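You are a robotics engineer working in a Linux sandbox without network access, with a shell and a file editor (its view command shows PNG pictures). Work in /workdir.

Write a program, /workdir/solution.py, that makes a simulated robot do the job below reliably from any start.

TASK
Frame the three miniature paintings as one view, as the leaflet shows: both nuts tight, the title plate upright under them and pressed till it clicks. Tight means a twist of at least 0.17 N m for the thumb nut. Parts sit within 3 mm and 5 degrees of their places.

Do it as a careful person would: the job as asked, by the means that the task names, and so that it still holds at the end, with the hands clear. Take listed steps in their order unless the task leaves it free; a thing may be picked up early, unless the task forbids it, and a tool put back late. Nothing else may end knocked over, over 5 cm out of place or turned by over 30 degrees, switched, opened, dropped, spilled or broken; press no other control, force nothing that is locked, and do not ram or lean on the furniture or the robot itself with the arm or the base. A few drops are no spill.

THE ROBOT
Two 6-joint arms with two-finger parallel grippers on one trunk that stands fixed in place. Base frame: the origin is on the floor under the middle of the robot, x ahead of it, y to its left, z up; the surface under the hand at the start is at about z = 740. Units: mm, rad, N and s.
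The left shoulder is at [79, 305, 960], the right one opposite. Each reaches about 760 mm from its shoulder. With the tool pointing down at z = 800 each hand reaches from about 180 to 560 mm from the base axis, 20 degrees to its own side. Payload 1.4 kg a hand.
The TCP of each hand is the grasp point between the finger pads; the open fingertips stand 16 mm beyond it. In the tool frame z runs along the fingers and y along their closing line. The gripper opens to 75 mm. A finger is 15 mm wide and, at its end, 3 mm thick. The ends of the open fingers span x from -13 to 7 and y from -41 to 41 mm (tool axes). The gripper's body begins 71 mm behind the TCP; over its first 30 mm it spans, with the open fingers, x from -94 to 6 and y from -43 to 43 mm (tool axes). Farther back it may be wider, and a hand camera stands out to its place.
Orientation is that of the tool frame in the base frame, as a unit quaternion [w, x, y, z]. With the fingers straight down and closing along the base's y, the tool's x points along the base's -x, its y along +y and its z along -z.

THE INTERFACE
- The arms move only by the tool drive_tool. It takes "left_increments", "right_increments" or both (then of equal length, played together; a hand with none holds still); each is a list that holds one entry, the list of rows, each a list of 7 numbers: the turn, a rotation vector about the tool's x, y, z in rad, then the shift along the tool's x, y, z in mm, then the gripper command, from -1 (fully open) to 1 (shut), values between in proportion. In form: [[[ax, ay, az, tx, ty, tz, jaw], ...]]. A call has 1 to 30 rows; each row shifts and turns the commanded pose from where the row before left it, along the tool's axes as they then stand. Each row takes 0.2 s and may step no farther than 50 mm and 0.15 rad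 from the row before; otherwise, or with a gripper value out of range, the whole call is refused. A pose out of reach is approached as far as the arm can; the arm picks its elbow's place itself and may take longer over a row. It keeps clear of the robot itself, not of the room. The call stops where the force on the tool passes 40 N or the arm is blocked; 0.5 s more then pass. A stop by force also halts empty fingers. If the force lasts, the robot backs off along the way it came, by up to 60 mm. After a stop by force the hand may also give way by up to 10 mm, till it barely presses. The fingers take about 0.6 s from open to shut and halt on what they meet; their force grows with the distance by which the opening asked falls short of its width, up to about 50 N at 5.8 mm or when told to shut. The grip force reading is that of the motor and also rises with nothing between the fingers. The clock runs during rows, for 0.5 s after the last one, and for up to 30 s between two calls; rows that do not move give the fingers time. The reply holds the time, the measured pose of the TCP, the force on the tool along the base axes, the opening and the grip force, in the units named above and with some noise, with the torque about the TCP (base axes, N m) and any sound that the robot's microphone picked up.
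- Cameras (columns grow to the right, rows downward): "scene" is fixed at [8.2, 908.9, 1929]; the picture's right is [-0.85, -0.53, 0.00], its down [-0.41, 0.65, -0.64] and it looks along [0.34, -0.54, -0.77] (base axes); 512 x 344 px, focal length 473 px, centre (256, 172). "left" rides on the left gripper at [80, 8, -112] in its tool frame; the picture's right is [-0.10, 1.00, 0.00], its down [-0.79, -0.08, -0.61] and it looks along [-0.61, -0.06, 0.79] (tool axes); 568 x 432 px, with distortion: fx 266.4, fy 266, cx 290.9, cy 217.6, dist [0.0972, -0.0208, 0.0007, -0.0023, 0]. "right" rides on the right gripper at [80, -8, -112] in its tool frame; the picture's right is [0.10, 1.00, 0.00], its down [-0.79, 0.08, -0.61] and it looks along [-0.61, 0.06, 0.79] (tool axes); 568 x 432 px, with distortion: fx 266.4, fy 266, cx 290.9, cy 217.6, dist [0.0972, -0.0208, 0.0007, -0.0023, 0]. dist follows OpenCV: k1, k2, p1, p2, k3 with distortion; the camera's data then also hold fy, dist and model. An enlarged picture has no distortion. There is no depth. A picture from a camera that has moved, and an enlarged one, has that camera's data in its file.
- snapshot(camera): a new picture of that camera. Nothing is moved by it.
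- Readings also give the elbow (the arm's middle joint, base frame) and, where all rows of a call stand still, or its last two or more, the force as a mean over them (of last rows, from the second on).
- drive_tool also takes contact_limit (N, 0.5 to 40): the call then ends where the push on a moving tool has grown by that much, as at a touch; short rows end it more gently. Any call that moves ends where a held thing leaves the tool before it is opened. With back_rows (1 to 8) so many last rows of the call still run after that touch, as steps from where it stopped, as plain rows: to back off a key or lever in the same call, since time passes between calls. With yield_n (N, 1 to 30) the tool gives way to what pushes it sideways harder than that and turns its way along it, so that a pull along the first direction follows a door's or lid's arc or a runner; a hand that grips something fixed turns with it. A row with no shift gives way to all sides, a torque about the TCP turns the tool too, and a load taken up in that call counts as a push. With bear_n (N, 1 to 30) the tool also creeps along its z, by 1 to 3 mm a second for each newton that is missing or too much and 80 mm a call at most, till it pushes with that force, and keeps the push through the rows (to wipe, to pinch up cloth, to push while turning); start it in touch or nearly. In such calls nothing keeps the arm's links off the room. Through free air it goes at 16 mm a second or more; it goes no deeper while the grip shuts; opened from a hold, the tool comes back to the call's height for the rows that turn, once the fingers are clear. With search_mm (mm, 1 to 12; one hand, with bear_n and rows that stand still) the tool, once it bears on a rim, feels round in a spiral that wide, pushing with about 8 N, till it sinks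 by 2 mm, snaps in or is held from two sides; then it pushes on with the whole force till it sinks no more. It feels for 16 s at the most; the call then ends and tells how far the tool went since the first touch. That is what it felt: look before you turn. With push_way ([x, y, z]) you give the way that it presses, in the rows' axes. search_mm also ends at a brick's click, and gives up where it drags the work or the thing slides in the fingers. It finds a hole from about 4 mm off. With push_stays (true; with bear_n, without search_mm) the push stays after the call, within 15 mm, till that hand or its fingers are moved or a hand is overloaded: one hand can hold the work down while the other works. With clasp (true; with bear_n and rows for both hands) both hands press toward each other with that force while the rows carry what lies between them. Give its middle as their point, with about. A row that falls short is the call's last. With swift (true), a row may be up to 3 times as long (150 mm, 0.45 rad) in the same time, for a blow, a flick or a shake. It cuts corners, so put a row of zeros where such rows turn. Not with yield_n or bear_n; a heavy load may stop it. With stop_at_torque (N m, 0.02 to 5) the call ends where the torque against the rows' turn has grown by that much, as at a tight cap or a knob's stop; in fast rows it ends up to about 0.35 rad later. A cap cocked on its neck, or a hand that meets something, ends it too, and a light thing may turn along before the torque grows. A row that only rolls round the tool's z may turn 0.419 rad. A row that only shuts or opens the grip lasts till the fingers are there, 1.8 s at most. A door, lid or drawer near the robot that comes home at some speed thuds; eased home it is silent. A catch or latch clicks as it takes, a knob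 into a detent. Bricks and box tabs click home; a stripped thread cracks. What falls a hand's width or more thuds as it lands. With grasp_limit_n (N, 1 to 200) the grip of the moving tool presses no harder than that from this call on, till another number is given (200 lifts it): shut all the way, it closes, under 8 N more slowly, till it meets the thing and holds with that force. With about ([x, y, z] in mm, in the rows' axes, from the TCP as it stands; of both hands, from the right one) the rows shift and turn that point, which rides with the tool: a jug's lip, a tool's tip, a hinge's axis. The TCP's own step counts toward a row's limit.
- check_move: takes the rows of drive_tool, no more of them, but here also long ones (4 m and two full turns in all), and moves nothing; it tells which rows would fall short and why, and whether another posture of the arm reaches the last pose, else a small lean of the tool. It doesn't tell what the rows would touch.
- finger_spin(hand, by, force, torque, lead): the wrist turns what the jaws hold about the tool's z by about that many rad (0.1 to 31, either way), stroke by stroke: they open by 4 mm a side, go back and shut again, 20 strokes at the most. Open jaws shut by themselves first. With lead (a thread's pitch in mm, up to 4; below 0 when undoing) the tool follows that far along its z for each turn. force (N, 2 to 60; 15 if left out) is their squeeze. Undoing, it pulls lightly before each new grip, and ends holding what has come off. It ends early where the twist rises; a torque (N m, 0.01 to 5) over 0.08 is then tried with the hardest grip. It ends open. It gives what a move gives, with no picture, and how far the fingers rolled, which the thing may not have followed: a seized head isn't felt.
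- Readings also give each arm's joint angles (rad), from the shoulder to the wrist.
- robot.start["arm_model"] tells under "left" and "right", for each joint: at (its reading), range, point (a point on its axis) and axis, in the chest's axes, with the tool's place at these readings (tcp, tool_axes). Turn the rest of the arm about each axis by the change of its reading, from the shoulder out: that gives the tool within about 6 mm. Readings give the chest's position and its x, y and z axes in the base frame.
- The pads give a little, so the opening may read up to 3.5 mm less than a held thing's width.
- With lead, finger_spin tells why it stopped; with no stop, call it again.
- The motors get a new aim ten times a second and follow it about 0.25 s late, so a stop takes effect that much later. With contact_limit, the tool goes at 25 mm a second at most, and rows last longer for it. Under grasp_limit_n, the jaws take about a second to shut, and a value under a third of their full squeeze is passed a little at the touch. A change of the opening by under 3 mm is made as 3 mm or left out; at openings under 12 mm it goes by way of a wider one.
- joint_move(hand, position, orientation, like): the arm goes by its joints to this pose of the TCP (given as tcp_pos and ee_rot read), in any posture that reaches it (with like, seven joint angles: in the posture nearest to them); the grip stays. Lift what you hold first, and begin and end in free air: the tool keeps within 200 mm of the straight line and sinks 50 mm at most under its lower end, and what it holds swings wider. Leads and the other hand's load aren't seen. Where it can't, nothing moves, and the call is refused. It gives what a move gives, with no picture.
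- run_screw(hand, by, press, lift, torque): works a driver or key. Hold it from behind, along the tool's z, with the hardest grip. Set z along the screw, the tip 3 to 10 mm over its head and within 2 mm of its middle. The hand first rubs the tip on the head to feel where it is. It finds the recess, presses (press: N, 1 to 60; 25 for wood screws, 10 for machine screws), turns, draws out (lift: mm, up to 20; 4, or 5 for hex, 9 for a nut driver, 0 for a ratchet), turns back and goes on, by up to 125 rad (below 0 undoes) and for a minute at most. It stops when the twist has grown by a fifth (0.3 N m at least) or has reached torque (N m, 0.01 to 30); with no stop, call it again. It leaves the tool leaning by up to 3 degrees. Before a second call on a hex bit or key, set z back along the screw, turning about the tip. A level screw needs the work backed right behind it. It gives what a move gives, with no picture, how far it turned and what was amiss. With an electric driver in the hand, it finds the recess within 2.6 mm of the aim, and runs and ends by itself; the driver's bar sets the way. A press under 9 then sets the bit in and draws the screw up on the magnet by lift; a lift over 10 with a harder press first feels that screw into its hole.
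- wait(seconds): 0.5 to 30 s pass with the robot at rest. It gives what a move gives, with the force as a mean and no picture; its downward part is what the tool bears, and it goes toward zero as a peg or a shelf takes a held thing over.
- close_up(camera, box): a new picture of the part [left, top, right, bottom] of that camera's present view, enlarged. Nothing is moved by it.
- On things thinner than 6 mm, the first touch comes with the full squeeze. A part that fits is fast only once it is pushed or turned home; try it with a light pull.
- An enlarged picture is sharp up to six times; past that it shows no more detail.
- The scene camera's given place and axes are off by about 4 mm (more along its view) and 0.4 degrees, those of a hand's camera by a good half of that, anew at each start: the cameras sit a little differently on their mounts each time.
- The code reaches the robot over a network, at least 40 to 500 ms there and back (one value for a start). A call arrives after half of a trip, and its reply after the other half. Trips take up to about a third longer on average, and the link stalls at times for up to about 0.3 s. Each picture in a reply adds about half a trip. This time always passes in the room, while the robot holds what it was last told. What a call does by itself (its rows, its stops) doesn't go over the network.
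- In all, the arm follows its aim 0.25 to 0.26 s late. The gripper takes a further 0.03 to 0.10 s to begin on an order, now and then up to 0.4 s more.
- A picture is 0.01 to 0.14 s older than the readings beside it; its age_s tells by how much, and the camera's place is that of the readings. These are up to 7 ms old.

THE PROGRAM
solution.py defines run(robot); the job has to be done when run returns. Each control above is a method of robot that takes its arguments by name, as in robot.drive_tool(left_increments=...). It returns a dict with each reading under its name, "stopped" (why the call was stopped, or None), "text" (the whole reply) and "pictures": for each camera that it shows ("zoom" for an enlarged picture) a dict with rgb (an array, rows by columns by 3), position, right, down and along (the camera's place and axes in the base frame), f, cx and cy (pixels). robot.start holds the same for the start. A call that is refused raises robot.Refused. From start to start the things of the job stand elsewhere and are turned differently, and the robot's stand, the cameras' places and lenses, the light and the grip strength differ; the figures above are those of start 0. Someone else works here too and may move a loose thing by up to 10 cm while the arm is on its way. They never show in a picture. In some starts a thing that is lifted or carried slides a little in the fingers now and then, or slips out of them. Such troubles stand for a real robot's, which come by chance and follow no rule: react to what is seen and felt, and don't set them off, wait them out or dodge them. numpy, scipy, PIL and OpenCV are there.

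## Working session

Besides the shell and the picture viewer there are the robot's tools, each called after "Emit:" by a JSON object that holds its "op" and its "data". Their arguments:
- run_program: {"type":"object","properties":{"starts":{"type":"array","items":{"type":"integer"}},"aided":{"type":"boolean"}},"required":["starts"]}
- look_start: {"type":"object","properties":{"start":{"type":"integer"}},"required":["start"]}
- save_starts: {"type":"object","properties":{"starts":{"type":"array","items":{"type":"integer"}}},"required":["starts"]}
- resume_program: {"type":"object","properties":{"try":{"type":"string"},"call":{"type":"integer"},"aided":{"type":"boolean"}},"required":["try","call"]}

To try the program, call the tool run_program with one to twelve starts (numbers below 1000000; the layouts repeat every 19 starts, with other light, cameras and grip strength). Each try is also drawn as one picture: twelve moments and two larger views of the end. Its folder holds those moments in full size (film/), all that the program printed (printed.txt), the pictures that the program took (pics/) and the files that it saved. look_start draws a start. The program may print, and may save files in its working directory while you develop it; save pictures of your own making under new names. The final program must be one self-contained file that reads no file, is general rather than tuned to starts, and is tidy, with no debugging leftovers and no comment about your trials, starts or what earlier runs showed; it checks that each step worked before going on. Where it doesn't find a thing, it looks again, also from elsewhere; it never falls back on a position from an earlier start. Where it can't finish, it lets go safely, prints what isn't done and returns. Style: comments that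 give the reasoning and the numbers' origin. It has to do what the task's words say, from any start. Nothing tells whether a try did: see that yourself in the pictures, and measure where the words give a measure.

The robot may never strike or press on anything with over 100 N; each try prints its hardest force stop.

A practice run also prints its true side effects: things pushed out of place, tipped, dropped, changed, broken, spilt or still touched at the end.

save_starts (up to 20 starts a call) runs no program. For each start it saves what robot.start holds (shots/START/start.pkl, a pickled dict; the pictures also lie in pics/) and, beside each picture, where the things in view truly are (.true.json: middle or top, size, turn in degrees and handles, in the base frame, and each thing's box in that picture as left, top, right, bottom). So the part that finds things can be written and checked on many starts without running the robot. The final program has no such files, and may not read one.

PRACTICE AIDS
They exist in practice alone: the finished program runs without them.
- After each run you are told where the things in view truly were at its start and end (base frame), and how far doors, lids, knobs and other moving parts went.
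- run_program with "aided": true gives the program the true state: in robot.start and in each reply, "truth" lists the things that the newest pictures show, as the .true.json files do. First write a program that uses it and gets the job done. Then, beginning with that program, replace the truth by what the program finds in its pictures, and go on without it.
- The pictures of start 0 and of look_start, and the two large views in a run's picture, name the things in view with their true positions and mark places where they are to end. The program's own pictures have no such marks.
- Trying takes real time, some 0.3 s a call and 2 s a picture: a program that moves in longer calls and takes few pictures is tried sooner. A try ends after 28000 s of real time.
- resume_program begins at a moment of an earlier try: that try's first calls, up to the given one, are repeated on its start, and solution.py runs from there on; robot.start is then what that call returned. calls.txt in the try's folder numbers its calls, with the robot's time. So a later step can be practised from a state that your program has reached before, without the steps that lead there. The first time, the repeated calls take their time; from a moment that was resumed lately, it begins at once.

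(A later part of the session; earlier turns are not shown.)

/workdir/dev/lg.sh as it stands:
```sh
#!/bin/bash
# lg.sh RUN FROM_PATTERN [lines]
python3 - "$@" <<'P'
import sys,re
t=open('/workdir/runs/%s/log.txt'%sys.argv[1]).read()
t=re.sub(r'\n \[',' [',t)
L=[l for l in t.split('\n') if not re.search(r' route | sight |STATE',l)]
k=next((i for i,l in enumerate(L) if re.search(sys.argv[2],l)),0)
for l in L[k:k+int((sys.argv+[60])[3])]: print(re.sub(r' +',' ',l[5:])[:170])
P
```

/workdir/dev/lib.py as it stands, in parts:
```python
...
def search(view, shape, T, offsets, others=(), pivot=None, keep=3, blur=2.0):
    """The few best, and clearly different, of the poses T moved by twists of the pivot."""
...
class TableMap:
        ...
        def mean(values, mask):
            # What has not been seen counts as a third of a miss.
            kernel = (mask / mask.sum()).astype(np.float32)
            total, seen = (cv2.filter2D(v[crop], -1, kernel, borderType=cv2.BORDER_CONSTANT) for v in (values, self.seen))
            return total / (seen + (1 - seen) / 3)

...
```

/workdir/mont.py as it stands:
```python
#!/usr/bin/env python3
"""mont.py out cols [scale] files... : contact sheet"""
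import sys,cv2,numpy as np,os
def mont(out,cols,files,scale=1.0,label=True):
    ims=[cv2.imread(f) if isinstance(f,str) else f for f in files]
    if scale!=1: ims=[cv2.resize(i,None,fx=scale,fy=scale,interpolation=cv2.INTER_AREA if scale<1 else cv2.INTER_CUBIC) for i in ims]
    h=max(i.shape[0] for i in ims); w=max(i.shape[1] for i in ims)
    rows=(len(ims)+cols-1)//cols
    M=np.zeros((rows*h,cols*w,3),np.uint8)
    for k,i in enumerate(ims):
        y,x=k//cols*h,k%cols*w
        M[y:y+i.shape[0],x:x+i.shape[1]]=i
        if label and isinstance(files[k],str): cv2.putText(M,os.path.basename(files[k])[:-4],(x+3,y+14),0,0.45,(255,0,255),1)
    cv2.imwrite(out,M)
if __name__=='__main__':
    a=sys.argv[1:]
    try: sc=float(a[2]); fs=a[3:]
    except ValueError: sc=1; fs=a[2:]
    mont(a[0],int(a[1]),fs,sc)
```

```bash
cd /workdir && for r in 028_start42 028_start40 028_start44 028_start39; do echo == $r; dev/lg.sh $r '===== plain' 900 | awk '/===== left nut/{exit} {print}' | grep -E '=====|level|pushed|heights|SEATED|SETBACK' | sed 's/\[\[/[/; s/\] \[\([^]]*\)\]\] .*/ | \1]/' | cut -c1-110 | head -64; done
```

```text
== 028_start42
#204 ===== plain rail
#245 level 16.2 [ 0.32 -1.42 16.37 |  0.31 -1.55 17.39]
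#246 level 10.8 [ 0.62 -0.36 16.38 |  0.62 -0.71 15.33]
#247 pushed [ 2.99 -2.17 1.01 |  2.93 -1.19 6.47]
#248 level 5.4 [ 0.82 -1.45 1.54 |  0.81 0.22 3.59]
#249 level 0.0 [ 0.78 -1. -1.14 |  0.77 0.13 0.83]
#253 heights [-2.75 2.52]
#256 SEATED plain rail 0.49 52 [1.1 -0.9 6.8 | 1.8 -2.5 -0.4]
#256 SETBACK the plain rail does not lie right
#286 level 16.2 [-0.41 0.77 20.41 | -0.41 0.32 20.09]
#287 pushed [-2.04 -3.29 12.05 | -2.05 -2.51 11. ]
#288 level 10.8 [-1.46 -3.52 7.46 | -1.47 -2.24 7.12]
#289 level 5.4 [-0.42 -3.13 6.96 | -0.42 -2.42 6.62]
#290 level 0.0 [-1.48 -3.47 3.37 | -1.49 -2.2 2.96]
#291 pushed [-0.06 -4.03 -2.59 | -0.07 -2.37 -0.91]
#295 heights [-7.68 -1.28]
#298 SEATED plain rail 0.53 56 [-0.4 -0.1 1.7 | -0.4 1.1 -0.0]
#298 ===== marked rail
#336 level 16.2 [ 0.15 -1.18 13.15 |  0.15 -1.13 13.3 ]
#337 level 10.8 [ 0.56 -1.15 9.9  |  0.56 -1.1 9.98]
#338 level 5.4 [ 0.55 -1.15 4.27 |  0.55 -1.1 4.42]
#339 level 0.0 [-0. -0.61 0.7  | -0. -0.84 0.99]
#343 heights [-0.76 -0.27]
#346 SEATED marked rail 0.58 79 [-0.3 0.0 -0.3 | 1.0 -0.7 -0.1]
#346 ===== left rail
#382 level 26.799999999999997 [ 0.34 1.07 29.42 |  0.28 1.07 29.25]
#383 pushed [ 1.22 0.01 17.93 |  1. 0.01 18.35]
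#384 level 20.099999999999998 [ 0.79 0.4 17.11 |  0.76 0.4 17.4 ]
#385 level 13.399999999999999 [ 0.65 0.65 14.43 |  0.63 0.65 14.51]
#386 level 6.699999999999999 [0.7 0.57 9.48 | 0.56 0.57 9.51]
#387 pushed [0.9 0.61 7.32 | 0.87 0.61 7.38]
#388 level 0.0 [-0.52 0.52 7.79 | -0.42 0.52 7.62]
#389 pushed [ 1.27 -0.07 6.61 |  1.23 -0.07 6.61]
#390 pushed [ 1.29 -0.13 6.03 |  1.37 -0.13 5.87]
#393 heights [9.22 8.75]
#401 level 26.799999999999997 [-0.22 0.83 28.96 | -0.39 0.83 28.71]
#402 pushed [ 1.49 0.16 17.92 |  1.23 0.16 17.98]
#403 level 20.099999999999998 [ 0.78 0.67 18.06 |  0.43 0.67 18.02]
#404 level 13.399999999999999 [ 0.61 0.98 16.04 |  0.16 0.98 15.89]
#405 pushed [ 0.27 0.57 7.68 | -0.11 0.57 7.6 ]
#406 level 6.699999999999999 [ 0.16 0.37 7.54 | -0.09 0.37 7.33]
#407 level 0.0 [1.09 0.97 6.61 | 0.71 0.97 6.4 ]
#408 pushed [0.19 0.31 6.97 | 0.23 0.31 6.6 ]
#409 pushed [0.85 0.3 6.92 | 0.85 0.3 6.58]
#412 heights [9.74 8.86]
#426 level 26.799999999999997 [ 0.17 1.19 29.18 |  0.22 1.19 29.14]
#427 pushed [ 0.49 0.63 18.41 |  0.43 0.63 18.37]
#428 level 20.099999999999998 [-0.06 0.85 16.98 | -0.21 0.85 17. ]
#429 level 13.399999999999999 [ 0.32 0.98 13.55 |  0.14 0.98 13.41]
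#430 level 6.699999999999999 [0.27 1.11 9.59 | 0.09 1.11 9.4 ]
#431 pushed [-0.21 0.1 7.21 | -0.28 0.1 6.98]
#432 level 0.0 [0.11 1.42 7.26 | 0.05 1.42 7.06]
#433 pushed [-0.56 0.34 6.83 | -0.5 0.34 6.53]
#434 pushed [0.01 0.52 6.8  | 0.14 0.52 6.52]
#437 heights [9.21 8.76]
#446 level 26.799999999999997 [ 0.77 0.19 29.37 |  0.31 0.19 29.16]
#447 pushed [ 2.53 -0.07 18.93 |  2.05 -0.07 18.92]
#448 level 20.099999999999998 [ 1.89 0.74 16.58 |  1.42 0.74 16.33]
#449 level 13.399999999999999 [ 2.04 0.47 14.66 |  1.57 0.47 14.41]
#450 level 6.699999999999999 [2.15 0.29 9.3  | 1.68 0.29 8.94]
#451 pushed [ 1.74 -0.02 7.15 |  1.47 -0.02 6.81]
#452 level 0.0 [1.77 1.02 7.23 | 1.41 1.02 6.88]
#453 pushed [2.29 0.45 6.92 | 1.93 0.45 6.59]
#454 pushed [ 1.43 -0.12 7.1  |  1.34 -0.12 6.55]
== 028_start40
#155 ===== plain rail
#164 SETBACK the plain rail slipped out
#209 level 16.2 [ -7.1 -21.01 17.97 |  -7.1 -21.41 17.51]
#210 level 10.8 [ -7.37 -23.33 13.71 |  -7.37 -23.21 13.02]
#211 pushed [ -7.42 -20.28 13.95 |  -7.43 -20.01 14.96]
#212 pushed [-11.04 -29.63 11.96 | -11.05 -28.62 9.72]
#213 level 5.4 [ -4.01 -14.92 36.92 |  -4.32 -13. 50.06]
#214 pushed [-16.37 -34.93 9.18 | -16.67 -32.65 -3.58]
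#215 pushed [-4.11 -9.68 42.6  | -4.34 -7.02 53.51]
#218 heights [30.29 44.74]
#240 level 16.2 [-11.63 -30.01 14.19 | -11.63 -31.99 15.8 ]
#241 level 10.8 [ -8.3 -27.49 13.93 |  -8.31 -28.44 16.74]
#242 pushed [-10.69 -26.76 13.92 | -10.69 -27.4 14.71]
#243 pushed [-12.75 -27.33 13.45 | -12.76 -26.2 12.61]
#244 level 5.4 [ -9.56 -28.01 13.46 |  -9.57 -28.47 15.98]
#245 pushed [-11.62 -27.76 13.43 | -11.61 -28.87 12.86]
#246 pushed [-12.23 -28.1 13.56 | -12.24 -27.36 12.01]
#249 heights [18.67 20.41]
#271 level 16.2 [-16.47 -33.84 28.18 | -16.47 -34.05 29.75]
#272 pushed [-24.18 -49.93 9.84 | -24.3 -51.46 2.07]
#273 level 10.8 [-19.89 -41.99 13.97 | -19.91 -40.12 10.96]
#274 pushed [-20.2 -41.03 14.55 | -20.23 -39.86 11.06]
#275 pushed [-20.19 -40.83 13.96 | -20.25 -39.24 8.87]
#278 heights [13.82 21.5 ]
#300 level 16.2 [-21.19 -38.89 16.65 | -21.21 -39.26 21.2 ]
#301 pushed [-21.05 -39.87 14.43 | -21.05 -40.72 16.18]
#302 level 10.8 [-20.64 -39.19 14.29 | -20.64 -39.56 16.51]
#303 pushed [-22.99 -44.64 13.63 | -22.99 -43.8 13.11]
#304 pushed [-21.45 -41.15 14.01 | -21.45 -39.91 13.68]
#307 heights [19.56 24.92]
#329 level 16.2 [-20.54 -39.74 22.69 | -20.59 -41.15 27.87]
#330 pushed [-21.84 -38.64 14.8  | -21.85 -40.39 16.44]
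#331 level 10.8 [-12.73 -21.85 52.78 | -13.22 -23.22 69.57]
#332 pushed [-28.18 -35.02 37.29 | -28.21 -36.02 33.78]
#333 pushed [-26.67 -38.99 16.6  | -26.71 -41.01 12.61]
#336 heights [14.52 22.93]
#358 level 16.2 [-31.11 -55.9 28.83 | -31.12 -53.86 29.1 ]
#359 pushed [-30.99 -54.71 29.28 | -30.99 -53.9 28.23]
#360 pushed [-26.5 -44.26 45.61 | -26.55 -43.56 50.39]
#363 heights [27.32 24.04]
#364 SETBACK the plain rail would not go on
#410 level 16.2 [ 1.06 -0.32 17.97 |  1.06 -0.55 17.96]
#411 level 10.8 [ 0.99 0.67 14.98 |  0.99 -0.02 15.08]
#412 pushed [ 0.51 -0.8 5.91 |  0.51 -2.03 6.93]
#413 level 5.4 [-0.2 0.67 6.18 | -0.19 -0.64 8.2 ]
#414 pushed [-1.26 -1.01 0.88 | -1.22 -2.47 5.51]
#415 level 0.0 [-1.06 0.1 0.62 | -1. -0.88 6.33]
#416 pushed [-1.22 -1.06 -1.91 | -1.17 -2.93 2.54]
#417 pushed [-0.74 -0.37 -2.42 | -0.72 -2.19 1.24]
#421 heights [-1.52 7.92]
#443 level 16.2 [-1.41 0.54 17.21 | -1.4 -0.42 19.21]
#444 pushed [ 0.3 -1.09 5.15 |  0.3 -1.87 4.7 ]
#445 level 10.8 [ 1.07 -0.29 6.68 |  1.07 -0.54 6.71]
#446 level 5.4 [-0.7 -0.27 3.65 | -0.69 -1.17 4.83]
#447 level 0.0 [-1.13 0.35 3.15 | -1.12 -0.59 4.94]
#448 pushed [-1.68 -1.17 -2.68 | -1.64 -2.19 1.67]
#452 heights [-1.82 3.93]
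#455 SEATED plain rail 0.45 39 [1.7 0.6 -0.9 | 0.1 -0.3 -0.1]
#455 ===== marked rail
#473 level 16.2 [ 2.12 0.47 16.43 |  2.12 0.35 17.55]
#474 level 10.8 [ 1.76 0.6 10.69 |  1.76 0.65 11.36]
#475 level 5.4 [1.92 0.91 6.2  | 1.92 0.96 7.43]
#476 pushed [1.59 0.89 0.87 | 1.59 1.39 2.03]
#477 level 0.0 [ 1.93 0.88 -0.66 |  1.92 0.96 1.38]
== 028_start44
#138 ===== plain rail
#162 SETBACK the right arm was stopped: out of reach, approached as far as the arm can: row 23 (row 23: the ar
#166 SETBACK the right arm was stopped: out of reach, approached as far as the arm can: row 1 (row 1: the arm 
#191 level 16.2 [-2.42 1.35 20.44 | -2.44 2.05 18.1 ]
#192 pushed [-1.14 0.68 8.99 | -1.15 -0.29 7.39]
#193 level 10.8 [-1.26 1.06 8.68 | -1.28 0.11 6.81]
#194 level 5.4 [-2.1 1.27 7.29 | -2.11 0.86 5.59]
#195 level 0.0 [-1.98 0.98 2.44 | -1.98 0.57 0.66]
#196 pushed [-1.54 1. 0.45 | -1.55 0.61 -1.78]
#200 heights [-0.74 -3.35]
#203 SEATED plain rail 0.48 59 [-1.5 -0.0 -2.9 | -0.4 0.4 -0.1]
#203 ===== marked rail
#230 level 16.2 [-1.62 1.21 16.12 | -1.62 0.96 15.6 ]
#231 level 10.8 [-0.78 1.87 10.33 | -0.78 1.06 10.08]
#232 level 5.4 [0.02 2.57 5.77 | 0.02 1.21 5.37]
#233 level 0.0 [-1.53 1.74 0.62 | -1.53 1.01 -1.15]
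#237 heights [ 2.49 -0.66]
#240 SEATED marked rail 0.57 77 [-0.9 -0.6 0.0 | -0.6 0.3 0.1]
#240 ===== left rail
#266 level 26.799999999999997 [ 0.94 0.63 26.26 |  0.99 0.63 26.3 ]
#267 level 20.099999999999998 [-0.12 1.01 20.99 | -0.19 1.01 21.11]
#268 level 13.399999999999999 [ 0.54 -0.04 13.81 |  0.6 -0.04 13.74]
#269 level 6.699999999999999 [ 1.2 -0.23 6.72 |  1.37 -0.23 6.73]
#270 level 0.0 [ 1.12 -0.31 -0.1  |  1.29 -0.31 -0.04]
#274 heights [-1.73 -1.96]
#277 SEATED left rail 0.44 43 [0.9 -0.1 -2.6 | -0.2 0.4 0.2]
#277 ===== right rail
#293 level 26.799999999999997 [ 0.66 1.61 28.54 |  0.41 1.61 28.25]
#294 level 20.099999999999998 [ 1.1 1.95 22.29 |  0.91 1.96 21.82]
#295 pushed [ 1.91 0.06 10.15 |  1.48 0.06 10.29]
#296 level 13.399999999999999 [ 0.93 0.86 10.34 |  0.5 0.86 10.01]
#297 level 6.699999999999999 [0.42 1.05 8.19 | 0.05 1.05 7.74]
#298 level 0.0 [ 0.34 1.46 1.47 | -0.03 1.47 1.03]
#302 heights [0.36 1.25]
#305 SEATED right rail 0.50 51 [-0.8 -0.2 -1.6 | -0.4 0.6 0.0]
== 028_start39
#156 ===== plain rail
#186 level 16.2 [-12.02 -15.32 15.15 | -12.02 -14.27 13.39]
#187 level 10.8 [-11.85 -15. 9.96 | -11.86 -13.95 7.89]
#188 level 5.4 [-10.4 -15.05 6.86 | -10.4 -14.59 6.48]
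#189 level 0.0 [ -7.4 -15.22 1.31 |  -7.41 -14.72 3.19]
#190 pushed [ -7.56 -15.4 -2.85 |  -7.56 -14.89 -1.6 ]
#194 heights [-0.96 11.05]
#216 level 16.2 [-0.91 -5.01 18.57 | -0.92 -4.2 19.64]
#217 pushed [-6. -7.04 17.11 | -6.02 -6.37 13.06]
#218 level 10.8 [-1.06 -0.01 18.15 | -1.07 1.78 19.24]
#219 pushed [-2.21 -3.05 16.34 | -2.21 -1.64 16.32]
#220 pushed [-2.62 -3.72 15.98 | -2.62 -4.67 15.55]
#223 heights [19.65 19.31]
#245 level 16.2 [-12.48 -17.43 17.19 | -12.48 -17.13 17.37]
#246 level 10.8 [-12.36 -16.84 9.74 | -12.36 -16.45 9.38]
#247 level 5.4 [-12.27 -16.66 6.14 | -12.27 -16.27 5.64]
#248 level 0.0 [-10.93 -16.63 5.06 | -10.93 -16.81 4.86]
#249 pushed [-12.08 -16.13 5.16 | -12.08 -14.62 4.5 ]
#250 pushed [-12.35 -16.09 4.11 | -12.35 -13.93 3. ]
#253 heights [ 0.41 11.31]
#275 level 16.2 [-11.08 -15.47 20.59 | -11.08 -14.98 18.78]
#276 pushed [-16.04 -19.04 5.77 | -16.14 -19.48 -1.7 ]
#277 level 10.8 [-14.51 -16.95 4.92 | -14.57 -16.87 -1.04]
#278 level 5.4 [-14.59 -15.13 5.79 | -14.64 -14.48 0.75]
#279 level 0.0 [-12.97 -16.6 4.53 | -13.02 -17.07 -0.82]
#280 pushed [-14.28 -16.02 -0.69 | -14.38 -17.22 -8.09]
#284 heights [-3.11 0.73]
#287 SEATED plain rail 0.18 19 [-0.7 -7.1 6.2 | 5.0 -1.0 -0.4]
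#287 SETBACK the plain rail does not lie right
#301 SETBACK the fingers missed the plain rail
#313 SETBACK the fingers missed the plain rail
#349 SETBACK the plain rail was not found
#384 SETBACK the plain rail was not foundTraceback (most recent call last):
  File "<stdin>", line 6, in <module>
BrokenPipeError: [Errno 32] Broken pipe
Exception ignored on flushing sys.stdout:
BrokenPipeError: [Errno 32] Broken pipe
```

```bash
cd /workdir && dev/lg.sh 028_start42 '#454' 60 | grep -vE 'arrive' | sed 's/\[\[/[/; s/\] \[\([^]]*\)\]\]/ | \1]/' | cut -c1-130 | head -34; ls runs/028_start42/fits | sed -n '/^4[0-9][0-9]/p' | tr '\n' ' '
```

```text
#454 pushed [ 1.43 -0.12 7.1  |  1.34 -0.12 6.55] [-2. -1.8 5.1]
#456 held 0.57 76 4 1 [-0.7 -0.3 0.3 | 0.6 -0.3 -0.3]
#457 board 0.58 314 [0.9 1.3 0.1 | 0.2 0.2 -0.1]
#457 to goal [-0.2 0.1 9.2 | 0.4 1.1 0.1]
#457 heights [9.82 8.65]
#459 held 0.61 90 4 1 [-1.3 -0.5 0.0 | 0.1 0.1 -0.3]
#460 board 0.60 382 [0.6 0.8 -1.0 | -0.2 -0.1 -0.2]
#460 to goal [4.3 -1.1 32.9 | 0.2 -0.3 -0.1]
#463 held 0.61 94 4 1 [-1.4 -0.5 -0.1 | 0.2 0.0 -0.3]
#464 board 0.57 357 [0.1 -1.2 -0.4 | -0.2 0.0 -0.0]
#464 to goal [0.7 -2.7 37.3 | -0.0 0.3 0.0]
#466 held 0.62 94 4 1 [-1.3 -0.4 -0.1 | 0.5 -0.1 -0.3]
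#467 board 0.58 371 [0.0 -1.2 -0.4 | -0.3 -0.0 -0.0]
#467 to goal [0.9 -0.7 36.1 | 0.3 -0.3 -0.1]
#468 level 26.799999999999997 [ 0.04 -0.5 25.1  | -0.21 -0.5 25.2 ] [ 4.6 3.1 -0.5]
#469 level 20.099999999999998 [ 0.09 -0.57 21.12 | -0.04 -0.57 21.12] [-0.2 0.3 1.1]
#470 level 13.399999999999999 [ 1.35 -0.56 13.23 |  1.1 -0.56 13.27] [-7.9 -3.5 0.5]
#471 level 6.699999999999999 [ 0.06 -0.43 8.17 | -0.07 -0.43 8.11] [ 0.2 -0.5 -0.1]
#472 level 0.0 [ 0.11 -0.47 1.3  | -0.03 -0.47 1.29] [ 0.1 -0.4 0.9]
#475 held 0.46 43 14 3 [-0.2 -0.3 0.8 | 0.6 -0.3 -0.3]
#476 board 0.59 332 [-0.1 -0.4 0.5 | 0.3 -0.1 0.0]
#476 to goal [0.3 0.6 -0.6 | -0.5 0.2 0.2]
#476 heights [-0.48 -0.66]
#479 board 0.62 406 [0.0 -0.3 -0.3 | 0.1 -0.1 0.0]
#479 SEATED left rail 0.40 33 [-0.8 0.8 -1.7 | 1.3 -0.6 -0.0]
#479 ===== right rail
#479 PLAN right rail ('right', True, '0.3', '[-18.8 0.0 21.0 | 180.0 10.0 180.0]', '[140.0 0.0 14.8 | 0.0 0.0 90.0]')
#481 look right rail 0.73 145 [2.4 -1.5 -0.7 | -0.1 -0.4 0.3]
#485 gripped right rail 21.4 [-0.4 0.57 0.49]
#488 held 0.63 94 4 1 [1.7 0.5 -0.1 | -0.4 -0.2 -0.2]
#489 board 0.59 408 [-0.1 2.1 0.6 | 0.2 0.1 -0.1]
#489 to goal [-0.9 -2.5 48.2 | -0.3 -0.1 0.1]
#492 held 0.61 92 4 1 [1.7 0.4 -0.0 | -0.7 -0.2 -0.2]
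#493 board 0.62 402 [0.3 1.9 0.4 | 0.1 -0.0 -0.1]
400_board.jpg 411_held_left_rail.jpg 412_board.jpg 414_held_left_rail.jpg 415_board.jpg 419_held_left_rail.jpg 420_board.jpg 424_held_left_rail.jpg 425_board.jpg 436_held_left_rail.jpg 437_board.jpg 439_held_left_rail.jpg 440_board.jpg 444_held_left_rail.jpg 445_board.jpg 456_held_left_rail.jpg 457_board.jpg 459_held_left_rail.jpg 460_board.jpg 463_held_left_rail.jpg 464_board.jpg 466_held_left_rail.jpg 467_board.jpg 475_held_left_rail.jpg 476_board.jpg 479_board.jpg 479_seated_left_rail.jpg 481_right_rail.jpg 488_held_right_rail.jpg 489_board.jpg 492_held_right_rail.jpg 493_board.jpg 
```

```bash
cd /workdir && grep -vE 'route|arrive' runs/028_start38/log.txt | cut -c1-140 | sed -n 1,75p; ls runs/028_start38/fits | tr '\n' ' '
```

```text
  60 #29 sight 0.16 32 [-6.5 -3.1 8.1 | 1.5 -1.4 0.9]
  61 #29 sight 0.28 41 [-14.2 17.3 8.3 | 2.0 0.5 0.5]
  61 #29 sight 0.14 7 [-2.4 -12.4 -13.6 | -1.9 0.7 1.1]
  61 #29 sight 0.07 5 [20.9 -22.3 -1.5 | -1.1 -0.6 -3.0]
  61 #29 board 0.49 0 [595.0 -10.0 740.0 | 0.0 0.0 -86.0]
  61 #29 sight 0.10 17 [-16.8 -0.8 -24.1 | -6.8 -1.3 2.0]
  62 #29 sight 0.12 12 [-40.1 21.4 -47.9 | -4.1 1.6 5.5]
  62 #29 board 0.40 0 [600.0 -547.5 740.0 | 0.0 0.0 -94.0]
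  62 #29 sight 0.05 14 [1.8 -5.8 1.0 | -3.6 -2.9 -0.5]
  62 #29 sight 0.08 15 [2.6 -26.0 45.3 | 4.0 3.9 -1.6]
  62 #29 sight 0.09 10 [-3.7 3.1 -9.9 | -5.0 0.4 1.4]
  62 #29 sight 0.12 12 [-0.8 -12.2 -28.8 | -3.9 -0.7 1.5]
  62 #29 board 0.38 0 [572.5 297.5 740.0 | 0.0 0.0 -86.0]
  63 #29 sight 0.27 70 [-16.9 10.1 -16.7 | -1.9 -0.0 -1.7]
  63 #29 sight 0.37 78 [-11.7 22.3 -7.8 | -1.9 -2.2 0.9]
  63 #29 sight 0.39 61 [3.3 -2.1 -11.0 | -0.5 -0.6 -0.6]
  64 #29 sight 0.42 36 [0.2 -0.4 -0.4 | -0.1 0.7 -0.2]
  64 #29 sight 0.38 35 [1.1 -2.0 -3.5 | -1.4 -0.0 -0.6]
  64 #29 board 0.75 2 [581.5 2.5 738.3 | -0.9 0.1 -89.8]
  71 #31 sight 0.45 213 [-6.1 0.6 1.6 | -0.1 0.7 0.3]
  76 #33 sight 0.43 213 [2.5 0.8 -0.1 | -0.2 -0.1 0.1]
  81 #35 sight 0.39 168 [0.5 2.8 0.5 | 0.5 -0.1 -0.1]
  81 #35 misfit [1.26 1.47 3.07 1.64 1.59]
 102 #42 sight 0.39 174 [-5.9 -7.9 12.2 | 1.8 -2.8 -0.8]
 103 #42 sight 0.34 136 [-3.5 3.0 0.5 | 0.7 0.9 -0.4]
 103 #42 sight 0.39 138 [-0.0 0.5 1.0 | -0.3 0.4 -0.3]
 103 #42 sight 0.12 25 [-8.3 -26.7 24.7 | -0.9 -1.0 -0.3]
 103 #42 sight 0.29 41 [-3.2 8.1 -3.8 | 0.5 0.7 -0.7]
 103 #42 board 0.74 2 [571.3 7.3 740.0 | -1.2 0.1 -87.2]
 103 #42 misfit [2.03 2.21]
 109 #42 find plain rail 0.64 [393.4 170.9 -0.1 | -0.0 -0.1 28.0]
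 114 #42 find marked rail 0.28 [-361.2 135.2 -0.0 | -0.1 0.1 -1.3]
 115 #42 find yellow painting 0.26 [379.9 -25.6 -0.2 | 0.0 0.0 -2.0]
 116 #42 find blue painting 0.47 [282.2 -217.5 -0.7 | -0.1 0.0 5.8]
 117 #42 find green painting 0.31 [-334.2 -23.3 0.1 | 0.0 0.1 -20.5]
 119 #42 find plate 0.18 [-464.1 -381.5 0.0 | -0.0 0.0 -0.4]
 120 #42 find left rail 0.56 [268.2 -45.1 -2.9 | 0.1 -0.3 77.3]
 120 #42 find right rail 0.23 [-239.2 -153.4 -0.4 | 0.1 -0.0 62.0]
 121 #42 find left nut 0.26 [-532.4 -116.4 1.0 | 0.0 0.0 0.4]
 121 #42 find right nut 0.41 [-250.8 6.5 -4.7 | -0.1 -0.0 1.1]
 121 #42 STATE survey
 121 #42 ===== yellow painting
 122 #42 PLAN yellow painting ('right', False, '4.2', '[1.9 0.0 20.3 | 180.0 -5.0 180.0]', '[60.0 -240.0 0.0 | 0.0 0.0 120.0]')
 137 #45 look yellow painting 0.28 34 [-0.9 -0.5 -2.5 | 0.0 -0.9 0.2]
 143 #47 find yellow painting 0.21 [379.1 -23.6 -0.1 | -0.0 0.0 -4.7]
 145 #49 find yellow painting 0.00 False
 151 #51 find yellow painting 0.00 False
 174 #63 find yellow painting 0.56 [-423.9 -134.2 0.5 | 0.0 0.0 58.4]
 174 #63 PLAN yellow painting ('left', True, '1.6', '[-17.7 0.0 20.9 | 180.0 40.0 180.0]', '[-76.0 0.0 14.8 | 0.0 0.0 0.0]')
 182 #66 look yellow painting 0.59 114 [7.9 10.9 -7.6 | -1.2 0.1 -2.9]
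 190 #70 gripped yellow painting 48.9 [1.25 0.1  0.65]
 201 #73 held 0.68 105 4 1 [1.3 0.2 -0.5 | -0.3 1.0 0.5]
 203 #74 board 0.33 92 [0.3 -0.9 3.7 | 1.1 1.3 -0.2]
 203 #74 to goal [-0.2 0.9 38.5 | 0.4 0.0 1.2]
 210 #77 held 0.64 96 4 1 [1.1 -0.3 -0.2 | -0.1 0.8 0.6]
 211 #78 board 0.19 78 [-0.0 1.1 -0.4 | 0.5 0.2 0.2]
 211 #78 to goal [0.1 -0.2 9.2 | 0.1 -0.1 0.1]
 213 #79 level 1.5 [[0.39 0.74 2.78]
 [0.39 0.8  2.93]] [ 0.6 -0.5  1.5]
 219 #82 held 0.60 58 4 1 [1.0 -0.3 -0.2 | 0.1 0.9 0.6]
 221 #83 board 0.22 102 [0.4 1.1 -0.4 | 0.4 0.3 0.4]
 221 #83 to goal [0.4 0.9 -0.8 | 0.3 -0.4 -0.0]
 221 #83 heights [-0.97 -0.65]
 224 #86 board 0.28 85 [-0.3 1.4 -2.4 | 1.2 -1.0 -0.4]
 224 #86 SEATED yellow painting 0.68 41 [1.0 0.7 -1.7 | 0.3 1.0 0.1]
 224 #86 off sight 2.1
 224 #86 STATE yellow painting
 224 #86 ===== blue painting
 225 #86 PLAN blue painting ('right', False, '5.6', '[-1.0 0.0 20.0 | 180.0 0.0 -0.0]', '[90.0 -215.0 0.0 | 0.0 0.0 -40.0]')
 233 #89 look blue painting 0.70 119 [1.6 1.1 -0.8 | 0.3 -0.5 0.1]
 241 #94 gripped blue painting 49.4 [ 0.48 -0.66 -0.92]
 269 #101 PLAN blue painting ('left', True, '2.9', '[-17.1 0.0 20.5 | 180.0 -25.0 -0.0]', '[0.0 0.0 14.8 | 0.0 0.0 0.0]')
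 279 #104 look blue painting 0.74 119 [-3.3 -1.3 -1.3 | -0.3 0.4 -0.4]
 288 #109 gripped blue painting 49.4 [ 0.24 -0.17 -0.31]
 296 #112 held 0.56 65 4 1 [-1.0 1.1 -1.4 | -0.0 0.6 -0.1]
014_fingers.jpg 028_fingers.jpg 029_board.jpg 031_board.jpg 033_board.jpg 035_board.jpg 042_board.jpg 045_yellow_painting.jpg 066_yellow_painting.jpg 073_held_yellow_painting.jpg 074_board.jpg 077_held_yellow_painting.jpg 078_board.jpg 082_held_yellow_painting.jpg 083_board.jpg 086_board.jpg 086_seated_yellow_painting.jpg 089_blue_painting.jpg 104_blue_painting.jpg 112_held_blue_painting.jpg 113_board.jpg 117_held_blue_painting.jpg 118_board.jpg 122_held_blue_painting.jpg 123_board.jpg 125_held_blue_painting.jpg 126_board.jpg 133_held_blue_painting.jpg 134_board.jpg 137_board.jpg 137_seated_blue_painting.jpg 139_green_painting.jpg 141_green_painting.jpg 155_green_painting.jpg 161_held_green_painting.jpg 162_board.jpg 166_held_green_painting.jpg 167_board.jpg 171_held_green_painting.jpg 172_board.jpg 175_held_green_painting.jpg 176_board.jpg 182_held_green_painting.jpg 183_board.jpg 186_board.jpg 186_seated_green_painting.jpg 
```

```bash
cd /workdir/runs/028_start38 && ../../mont.py /tmp/m.jpg 3 pics/004_left.png pics/006_left.png pics/008_left.png pics/011_left.png fits/035_board.jpg fits/074_board.jpg fits/078_board.jpg fits/167_board.jpg fits/186_board.jpg; ls pics | grep png | head -30 | tr '\n' ' '
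```

```text
000_left.png 000_right.png 000_scene.png 004_left.png 006_left.png 009_left.png 011_left.png 014_left.png 016_left.png 017_zoom.png 021_right.png 024_right.png 026_right.png 029_right.png 031_right.png 034_right.png 035_zoom.png 039_zoom.png 041_zoom.png 044_zoom.png 049_zoom.png 051_zoom.png 054_zoom.png 059_zoom.png 062_right.png 064_right.png 067_right.png 069_right.png 072_right.png 074_right.png [ WARN:0@0.026] global loadsave.cpp:275 findDecoder imread_('pics/008_left.png'): can't open/read file: check file path/integrity
Traceback (most recent call last):
  File "/workdir/runs/028_start38/../../mont.py", line 19, in <module>
    mont(a[0],int(a[1]),fs,sc)
    ~~~~^^^^^^^^^^^^^^^^^^^^^^
  File "/workdir/runs/028_start38/../../mont.py", line 7, in mont
    h=max(i.shape[0] for i in ims); w=max(i.shape[1] for i in ims)
  File "/workdir/runs/028_start38/../../mont.py", line 7, in <genexpr>
    h=max(i.shape[0] for i in ims); w=max(i.shape[1] for i in ims)
          ^^^^^^^
AttributeError: 'NoneType' object has no attribute 'shape'
```

```bash
cd /workdir/runs/028_start38 && ../../mont.py /tmp/m.jpg 3 pics/004_left.png pics/006_left.png pics/009_left.png pics/011_left.png fits/035_board.jpg fits/074_board.jpg fits/078_board.jpg fits/167_board.jpg fits/186_board.jpg && echo ok
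```

```text
ok
```

View /tmp/m.jpg

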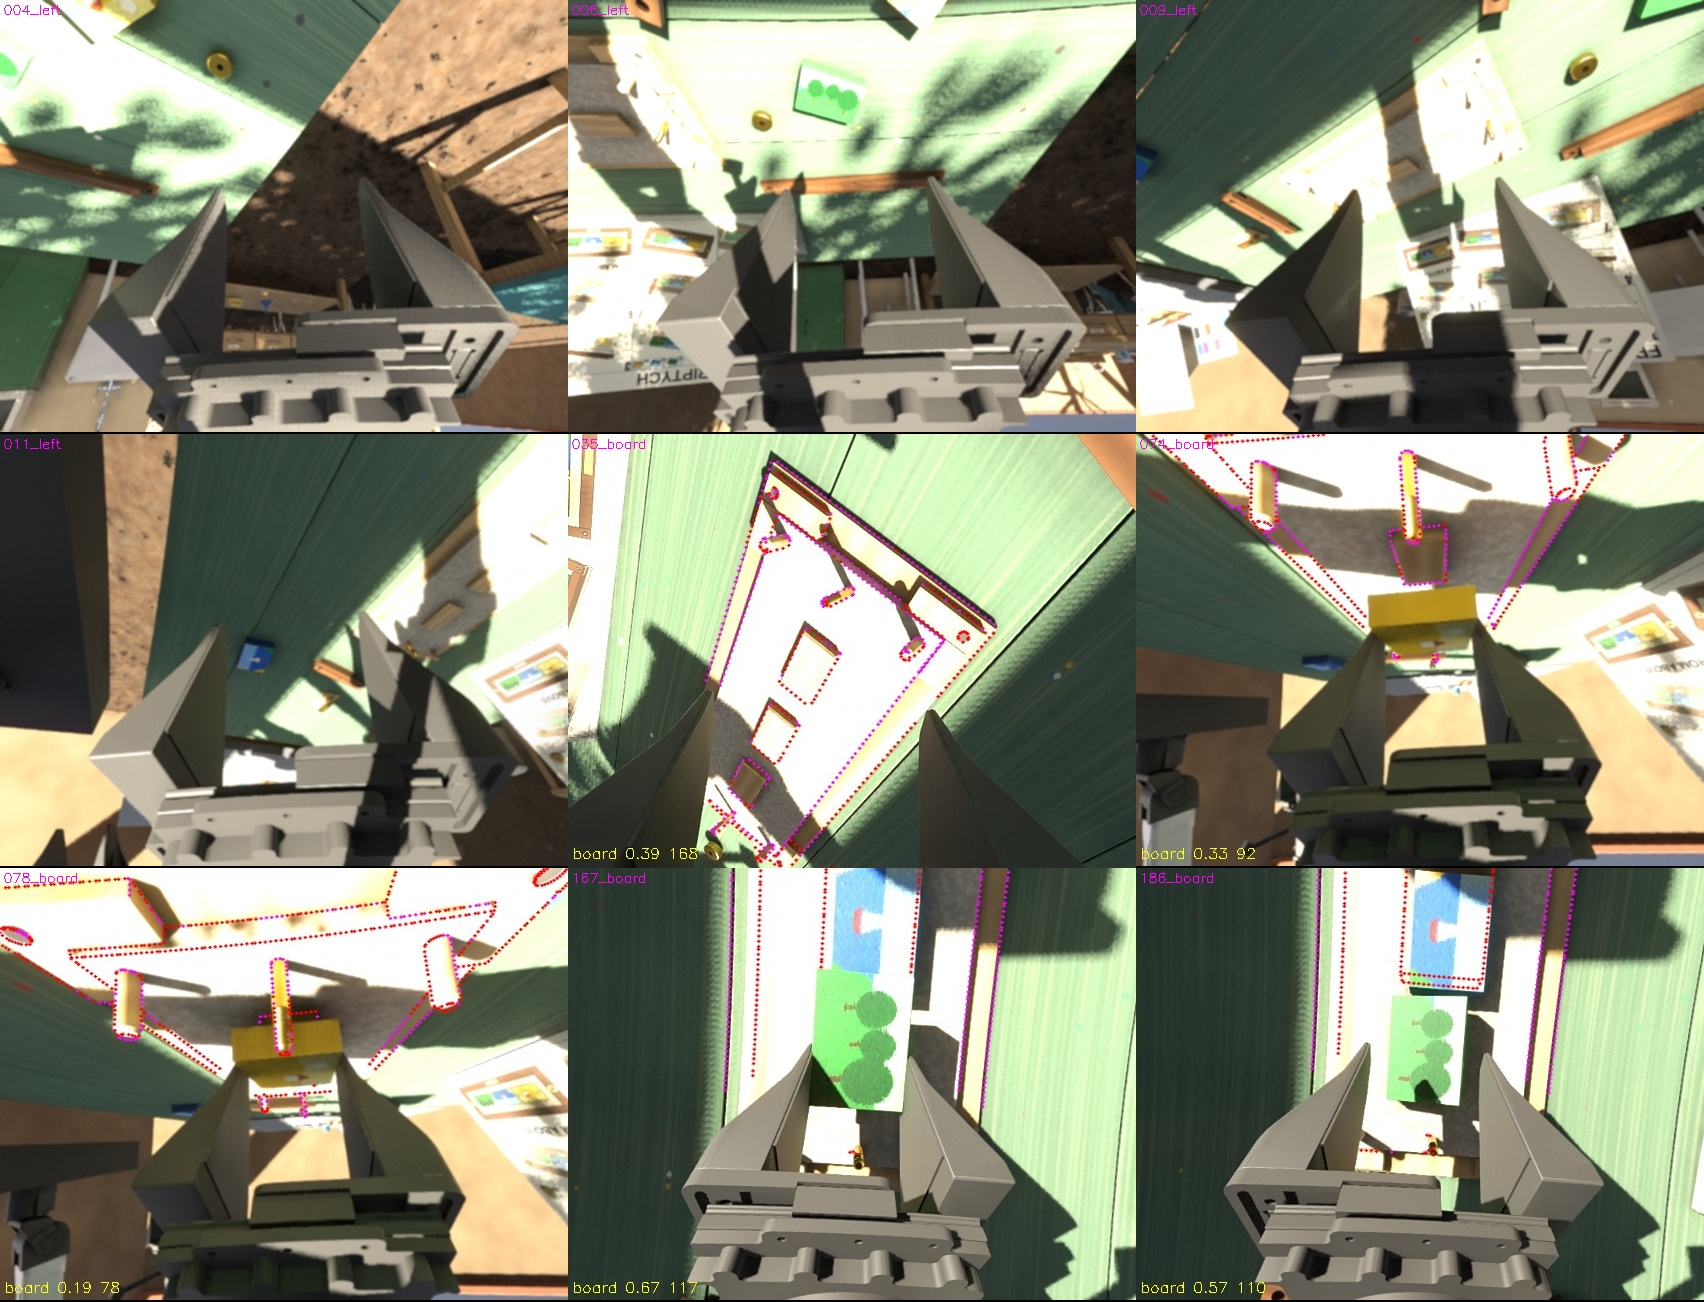

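```bash
cd /workdir && cat > /tmp/g1.py <<'E'
import glob,cv2,numpy as np,re
seen={}
for d in sorted(glob.glob('/workdir/runs/*_start*')):
    s=int(d.split('start')[1])
    fs=[f for f in sorted(glob.glob(d+'/pics/*.png')) if re.search('left|right',f)][2:14]
    if len(fs)<8 or s in seen: continue
    v=[(cv2.imread(f)[:260].min(-1)>240).mean() for f in fs]; seen[s]=(round(np.mean(v),2),round(np.max(v),2),d[-11:])
print(sorted(seen.values(),reverse=True))
E
python /tmp/g1.py; grep -E '#1(5[5-9]|6|7|8)' runs/028_start38/log.txt | grep -E 'board|to goal' | cut -c1-100; python -c "
import cv2
i=cv2.imread('/workdir/runs/028_start38/fits/167_board.jpg'); import glob
j=cv2.imread(sorted(glob.glob('/workdir/runs/028_start38/pics/*_right.png'))[-3])
cv2.imwrite('/tmp/m.png',cv2.resize(cv2.hconcat([i[:220,120:420],j[:220,120:420]]),None,fx=2.5,fy=2.5,interpolation=cv2.INTER_CUBIC)); print(j[60,140:230:3])" | tr '\n' ' '
```

```text
[(np.float64(0.09), np.float64(0.17), '028_start38'), (np.float64(0.05), np.float64(0.12), '/013_start1'), (np.float64(0.04), np.float64(0.1), '011_start24'), (np.float64(0.03), np.float64(0.14), '012_start33'), (np.float64(0.03), np.float64(0.12), '/007_start6'), (np.float64(0.03), np.float64(0.1), '028_start39'), (np.float64(0.03), np.float64(0.08), '/013_start5'), (np.float64(0.02), np.float64(0.09), '028_start42'), (np.float64(0.02), np.float64(0.09), '011_start19'), (np.float64(0.02), np.float64(0.08), '011_start25'), (np.float64(0.02), np.float64(0.07), '029_start46'), (np.float64(0.02), np.float64(0.05), '011_start27'), (np.float64(0.01), np.float64(0.07), '029_start45'), (np.float64(0.01), np.float64(0.06), '015_start15'), (np.float64(0.01), np.float64(0.05), '028_start41'), (np.float64(0.01), np.float64(0.05), '012_start31'), (np.float64(0.01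), np.float64(0.05), '/013_start4'), (np.float64(0.01), np.float64(0.04), '011_start22'), (np.float64(0.0), np.float64(0.04), '011_start26'), (np.float64(0.0), np.float64(0.03), '028_start40'), (np.float64(0.0), np.float64(0.02), '028_start44'), (np.float64(0.0), np.float64(0.02), '011_start23'), (np.float64(0.0), np.float64(0.02), '/007_start7'), (np.float64(0.0), np.float64(0.01), '011_start28'), (np.float64(0.0), np.float64(0.01), '011_start21'), (np.float64(0.0), np.float64(0.01), '011_start20'), (np.float64(0.0), np.float64(0.0), '/005_start2')]
 407 #162 board 0.62 126 [11.4 -0.6 -8.0 | 0.2 -0.1 0.2]
 407 #162 to goal [3.9 -1.1 22.2 | 1.7 -0.8 0.2]
 421 #167 board 0.67 117 [3.8 -2.8 -5.3 | 0.2 -0.6 0.0]
 421 #167 to goal [-5.3 -1.0 12.3 | -0.7 0.6 -0.3]
 432 #172 board 0.66 119 [2.4 -1.1 -1.0 | 0.2 -0.6 0.3]
 432 #172 to goal [1.3 -1.9 10.5 | 0.7 0.5 0.3]
 442 #176 board 0.67 116 [0.7 -0.9 -1.0 | 0.0 -0.5 -0.0]
 442 #176 to goal [-1.7 -0.1 11.7 | -0.1 -0.3 -0.4]
 458 #183 board 0.68 125 [-0.3 -1.1 0.7 | -0.2 -0.3 0.0]
 458 #183 to goal [-0.6 -2.9 -3.1 | -0.2 0.4 0.2]
 462 #186 board 0.57 110 [2.7 1.0 -1.3 | 0.1 -0.3 0.2]
[[ 65  85  69]  [ 80 109  87]  [101 137 113]  [105 146 120]  [144 192 166]  [154 205 178]  [156 202 175]  [  3  30  27]  [197 255 236]  [193 255 221]  [182 244 211]  [193 255 227]  [243 255 254]  [255 255 255]  [254 254 255]  [255 255 255]  [255 255 255]  [254 254 255]  [255 255 255]  [255 255 255]  [254 255 255]  [255 255 255]  [255 255 255]  [255 255 255]  [255 255 255]  [255 255 255]  [254 254 254]  [255 255 255]  [254 254 254]  [255 255 255]] 
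```

```bash
cd /workdir && cat > /tmp/z1.py <<'E'
import glob,re,numpy as np,collections
D=collections.defaultdict(list);S=collections.defaultdict(list)
for f in sorted(glob.glob('/workdir/runs/0[12][0-9]_*/log.txt')+glob.glob('/workdir/runs/030*/log.txt')):
    if int(f.split('/')[3][:3])<17: continue
    s=f.split('start')[1].split('/')[0]
    for l in open(f):
        m=re.search(r'(look|SEATED) (.*?) (0\.\d+) (\d+) \[(\S+) (\S+) (\S+)',l)
        if m and float(m[3])>.4:
            k=m[2].split()[-1] if 'rail' not in m[2] else ('long' if m[2][0] in 'pm' else 'short')
            (D if m[1]=='look' else S)[k].append((s,float(m[7])))
for n,X in(('look',D),('seated',S)):
  for k,v in X.items():
    by=collections.defaultdict(list)
    for s,z in v: by[s].append(z)
    print(n,k,'median %.1f'%np.median([z for s,z in v]),' '.join('%s:%s'%(s,','.join('%.1f'%z for z in zs[:5])) for s,zs in by.items()))
E
python /tmp/z1.py
```

```text
look painting median -0.9 15:-0.1 38:-7.6,-0.8,-1.3,-1.7,-0.7 39:0.1,-1.5,-0.9,-1.1 40:-0.7,-1.2,-0.8,-0.9,-2.1 41:-2.5,0.0,-0.9 42:-0.9,-1.9,0.2,-0.5,-0.2 44:-2.2,-0.9,-3.0
look long median -0.7 15:1.7,-0.8,-0.4 39:0.2 40:-0.4,-3.0,-0.7,-0.6,-0.4 41:1.6,-0.2,3.1 42:-0.6,1.3,-11.5,-5.7,-3.1 44:-1.1,-1.1,-0.7,-1.3 45:-0.7,-0.8
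look short median -0.8 15:0.5,-0.8 40:-1.6,-1.1 42:-1.2,0.0,-0.7 44:0.0,-2.4
look nut median -0.5 15:0.2,-0.5,-0.3 40:0.4,0.8,-0.8 42:-2.1,-1.3,1.4,-3.3,-3.2 44:-0.6,-0.3 46:-0.6,-0.5
look plate median 0.1 15:-0.3 40:0.5 42:-3.7,3.2,1.8 44:0.4 45:-2.6,-2.5
seated painting median -1.3 15:-1.2 38:-1.7,4.3,-9.9 39:-0.7,-0.5,-2.0 40:-1.6,-0.7,-1.8 41:-1.5,-0.3,-2.1 42:-1.2,-0.9,-0.1,-1.6 44:-1.4,-0.7,-1.7
seated long median -0.7 15:-2.3,-0.4 40:-0.9,-0.5 41:-5.3 42:6.8,1.7,-0.3 44:-2.9,0.0 45:-2.1,-1.7
seated short median -1.2 15:-0.0,-0.8 44:-2.6,-1.6
seated nut median 0.7 15:-3.1,0.7 40:1.5,-3.3 42:2.8,1.8,-4.7 44:2.6,-2.9
seated plate median 0.6 40:0.5,-0.5 42:1.4,0.6,1.0,1.9,2.0 44:-0.4,-2.4
```

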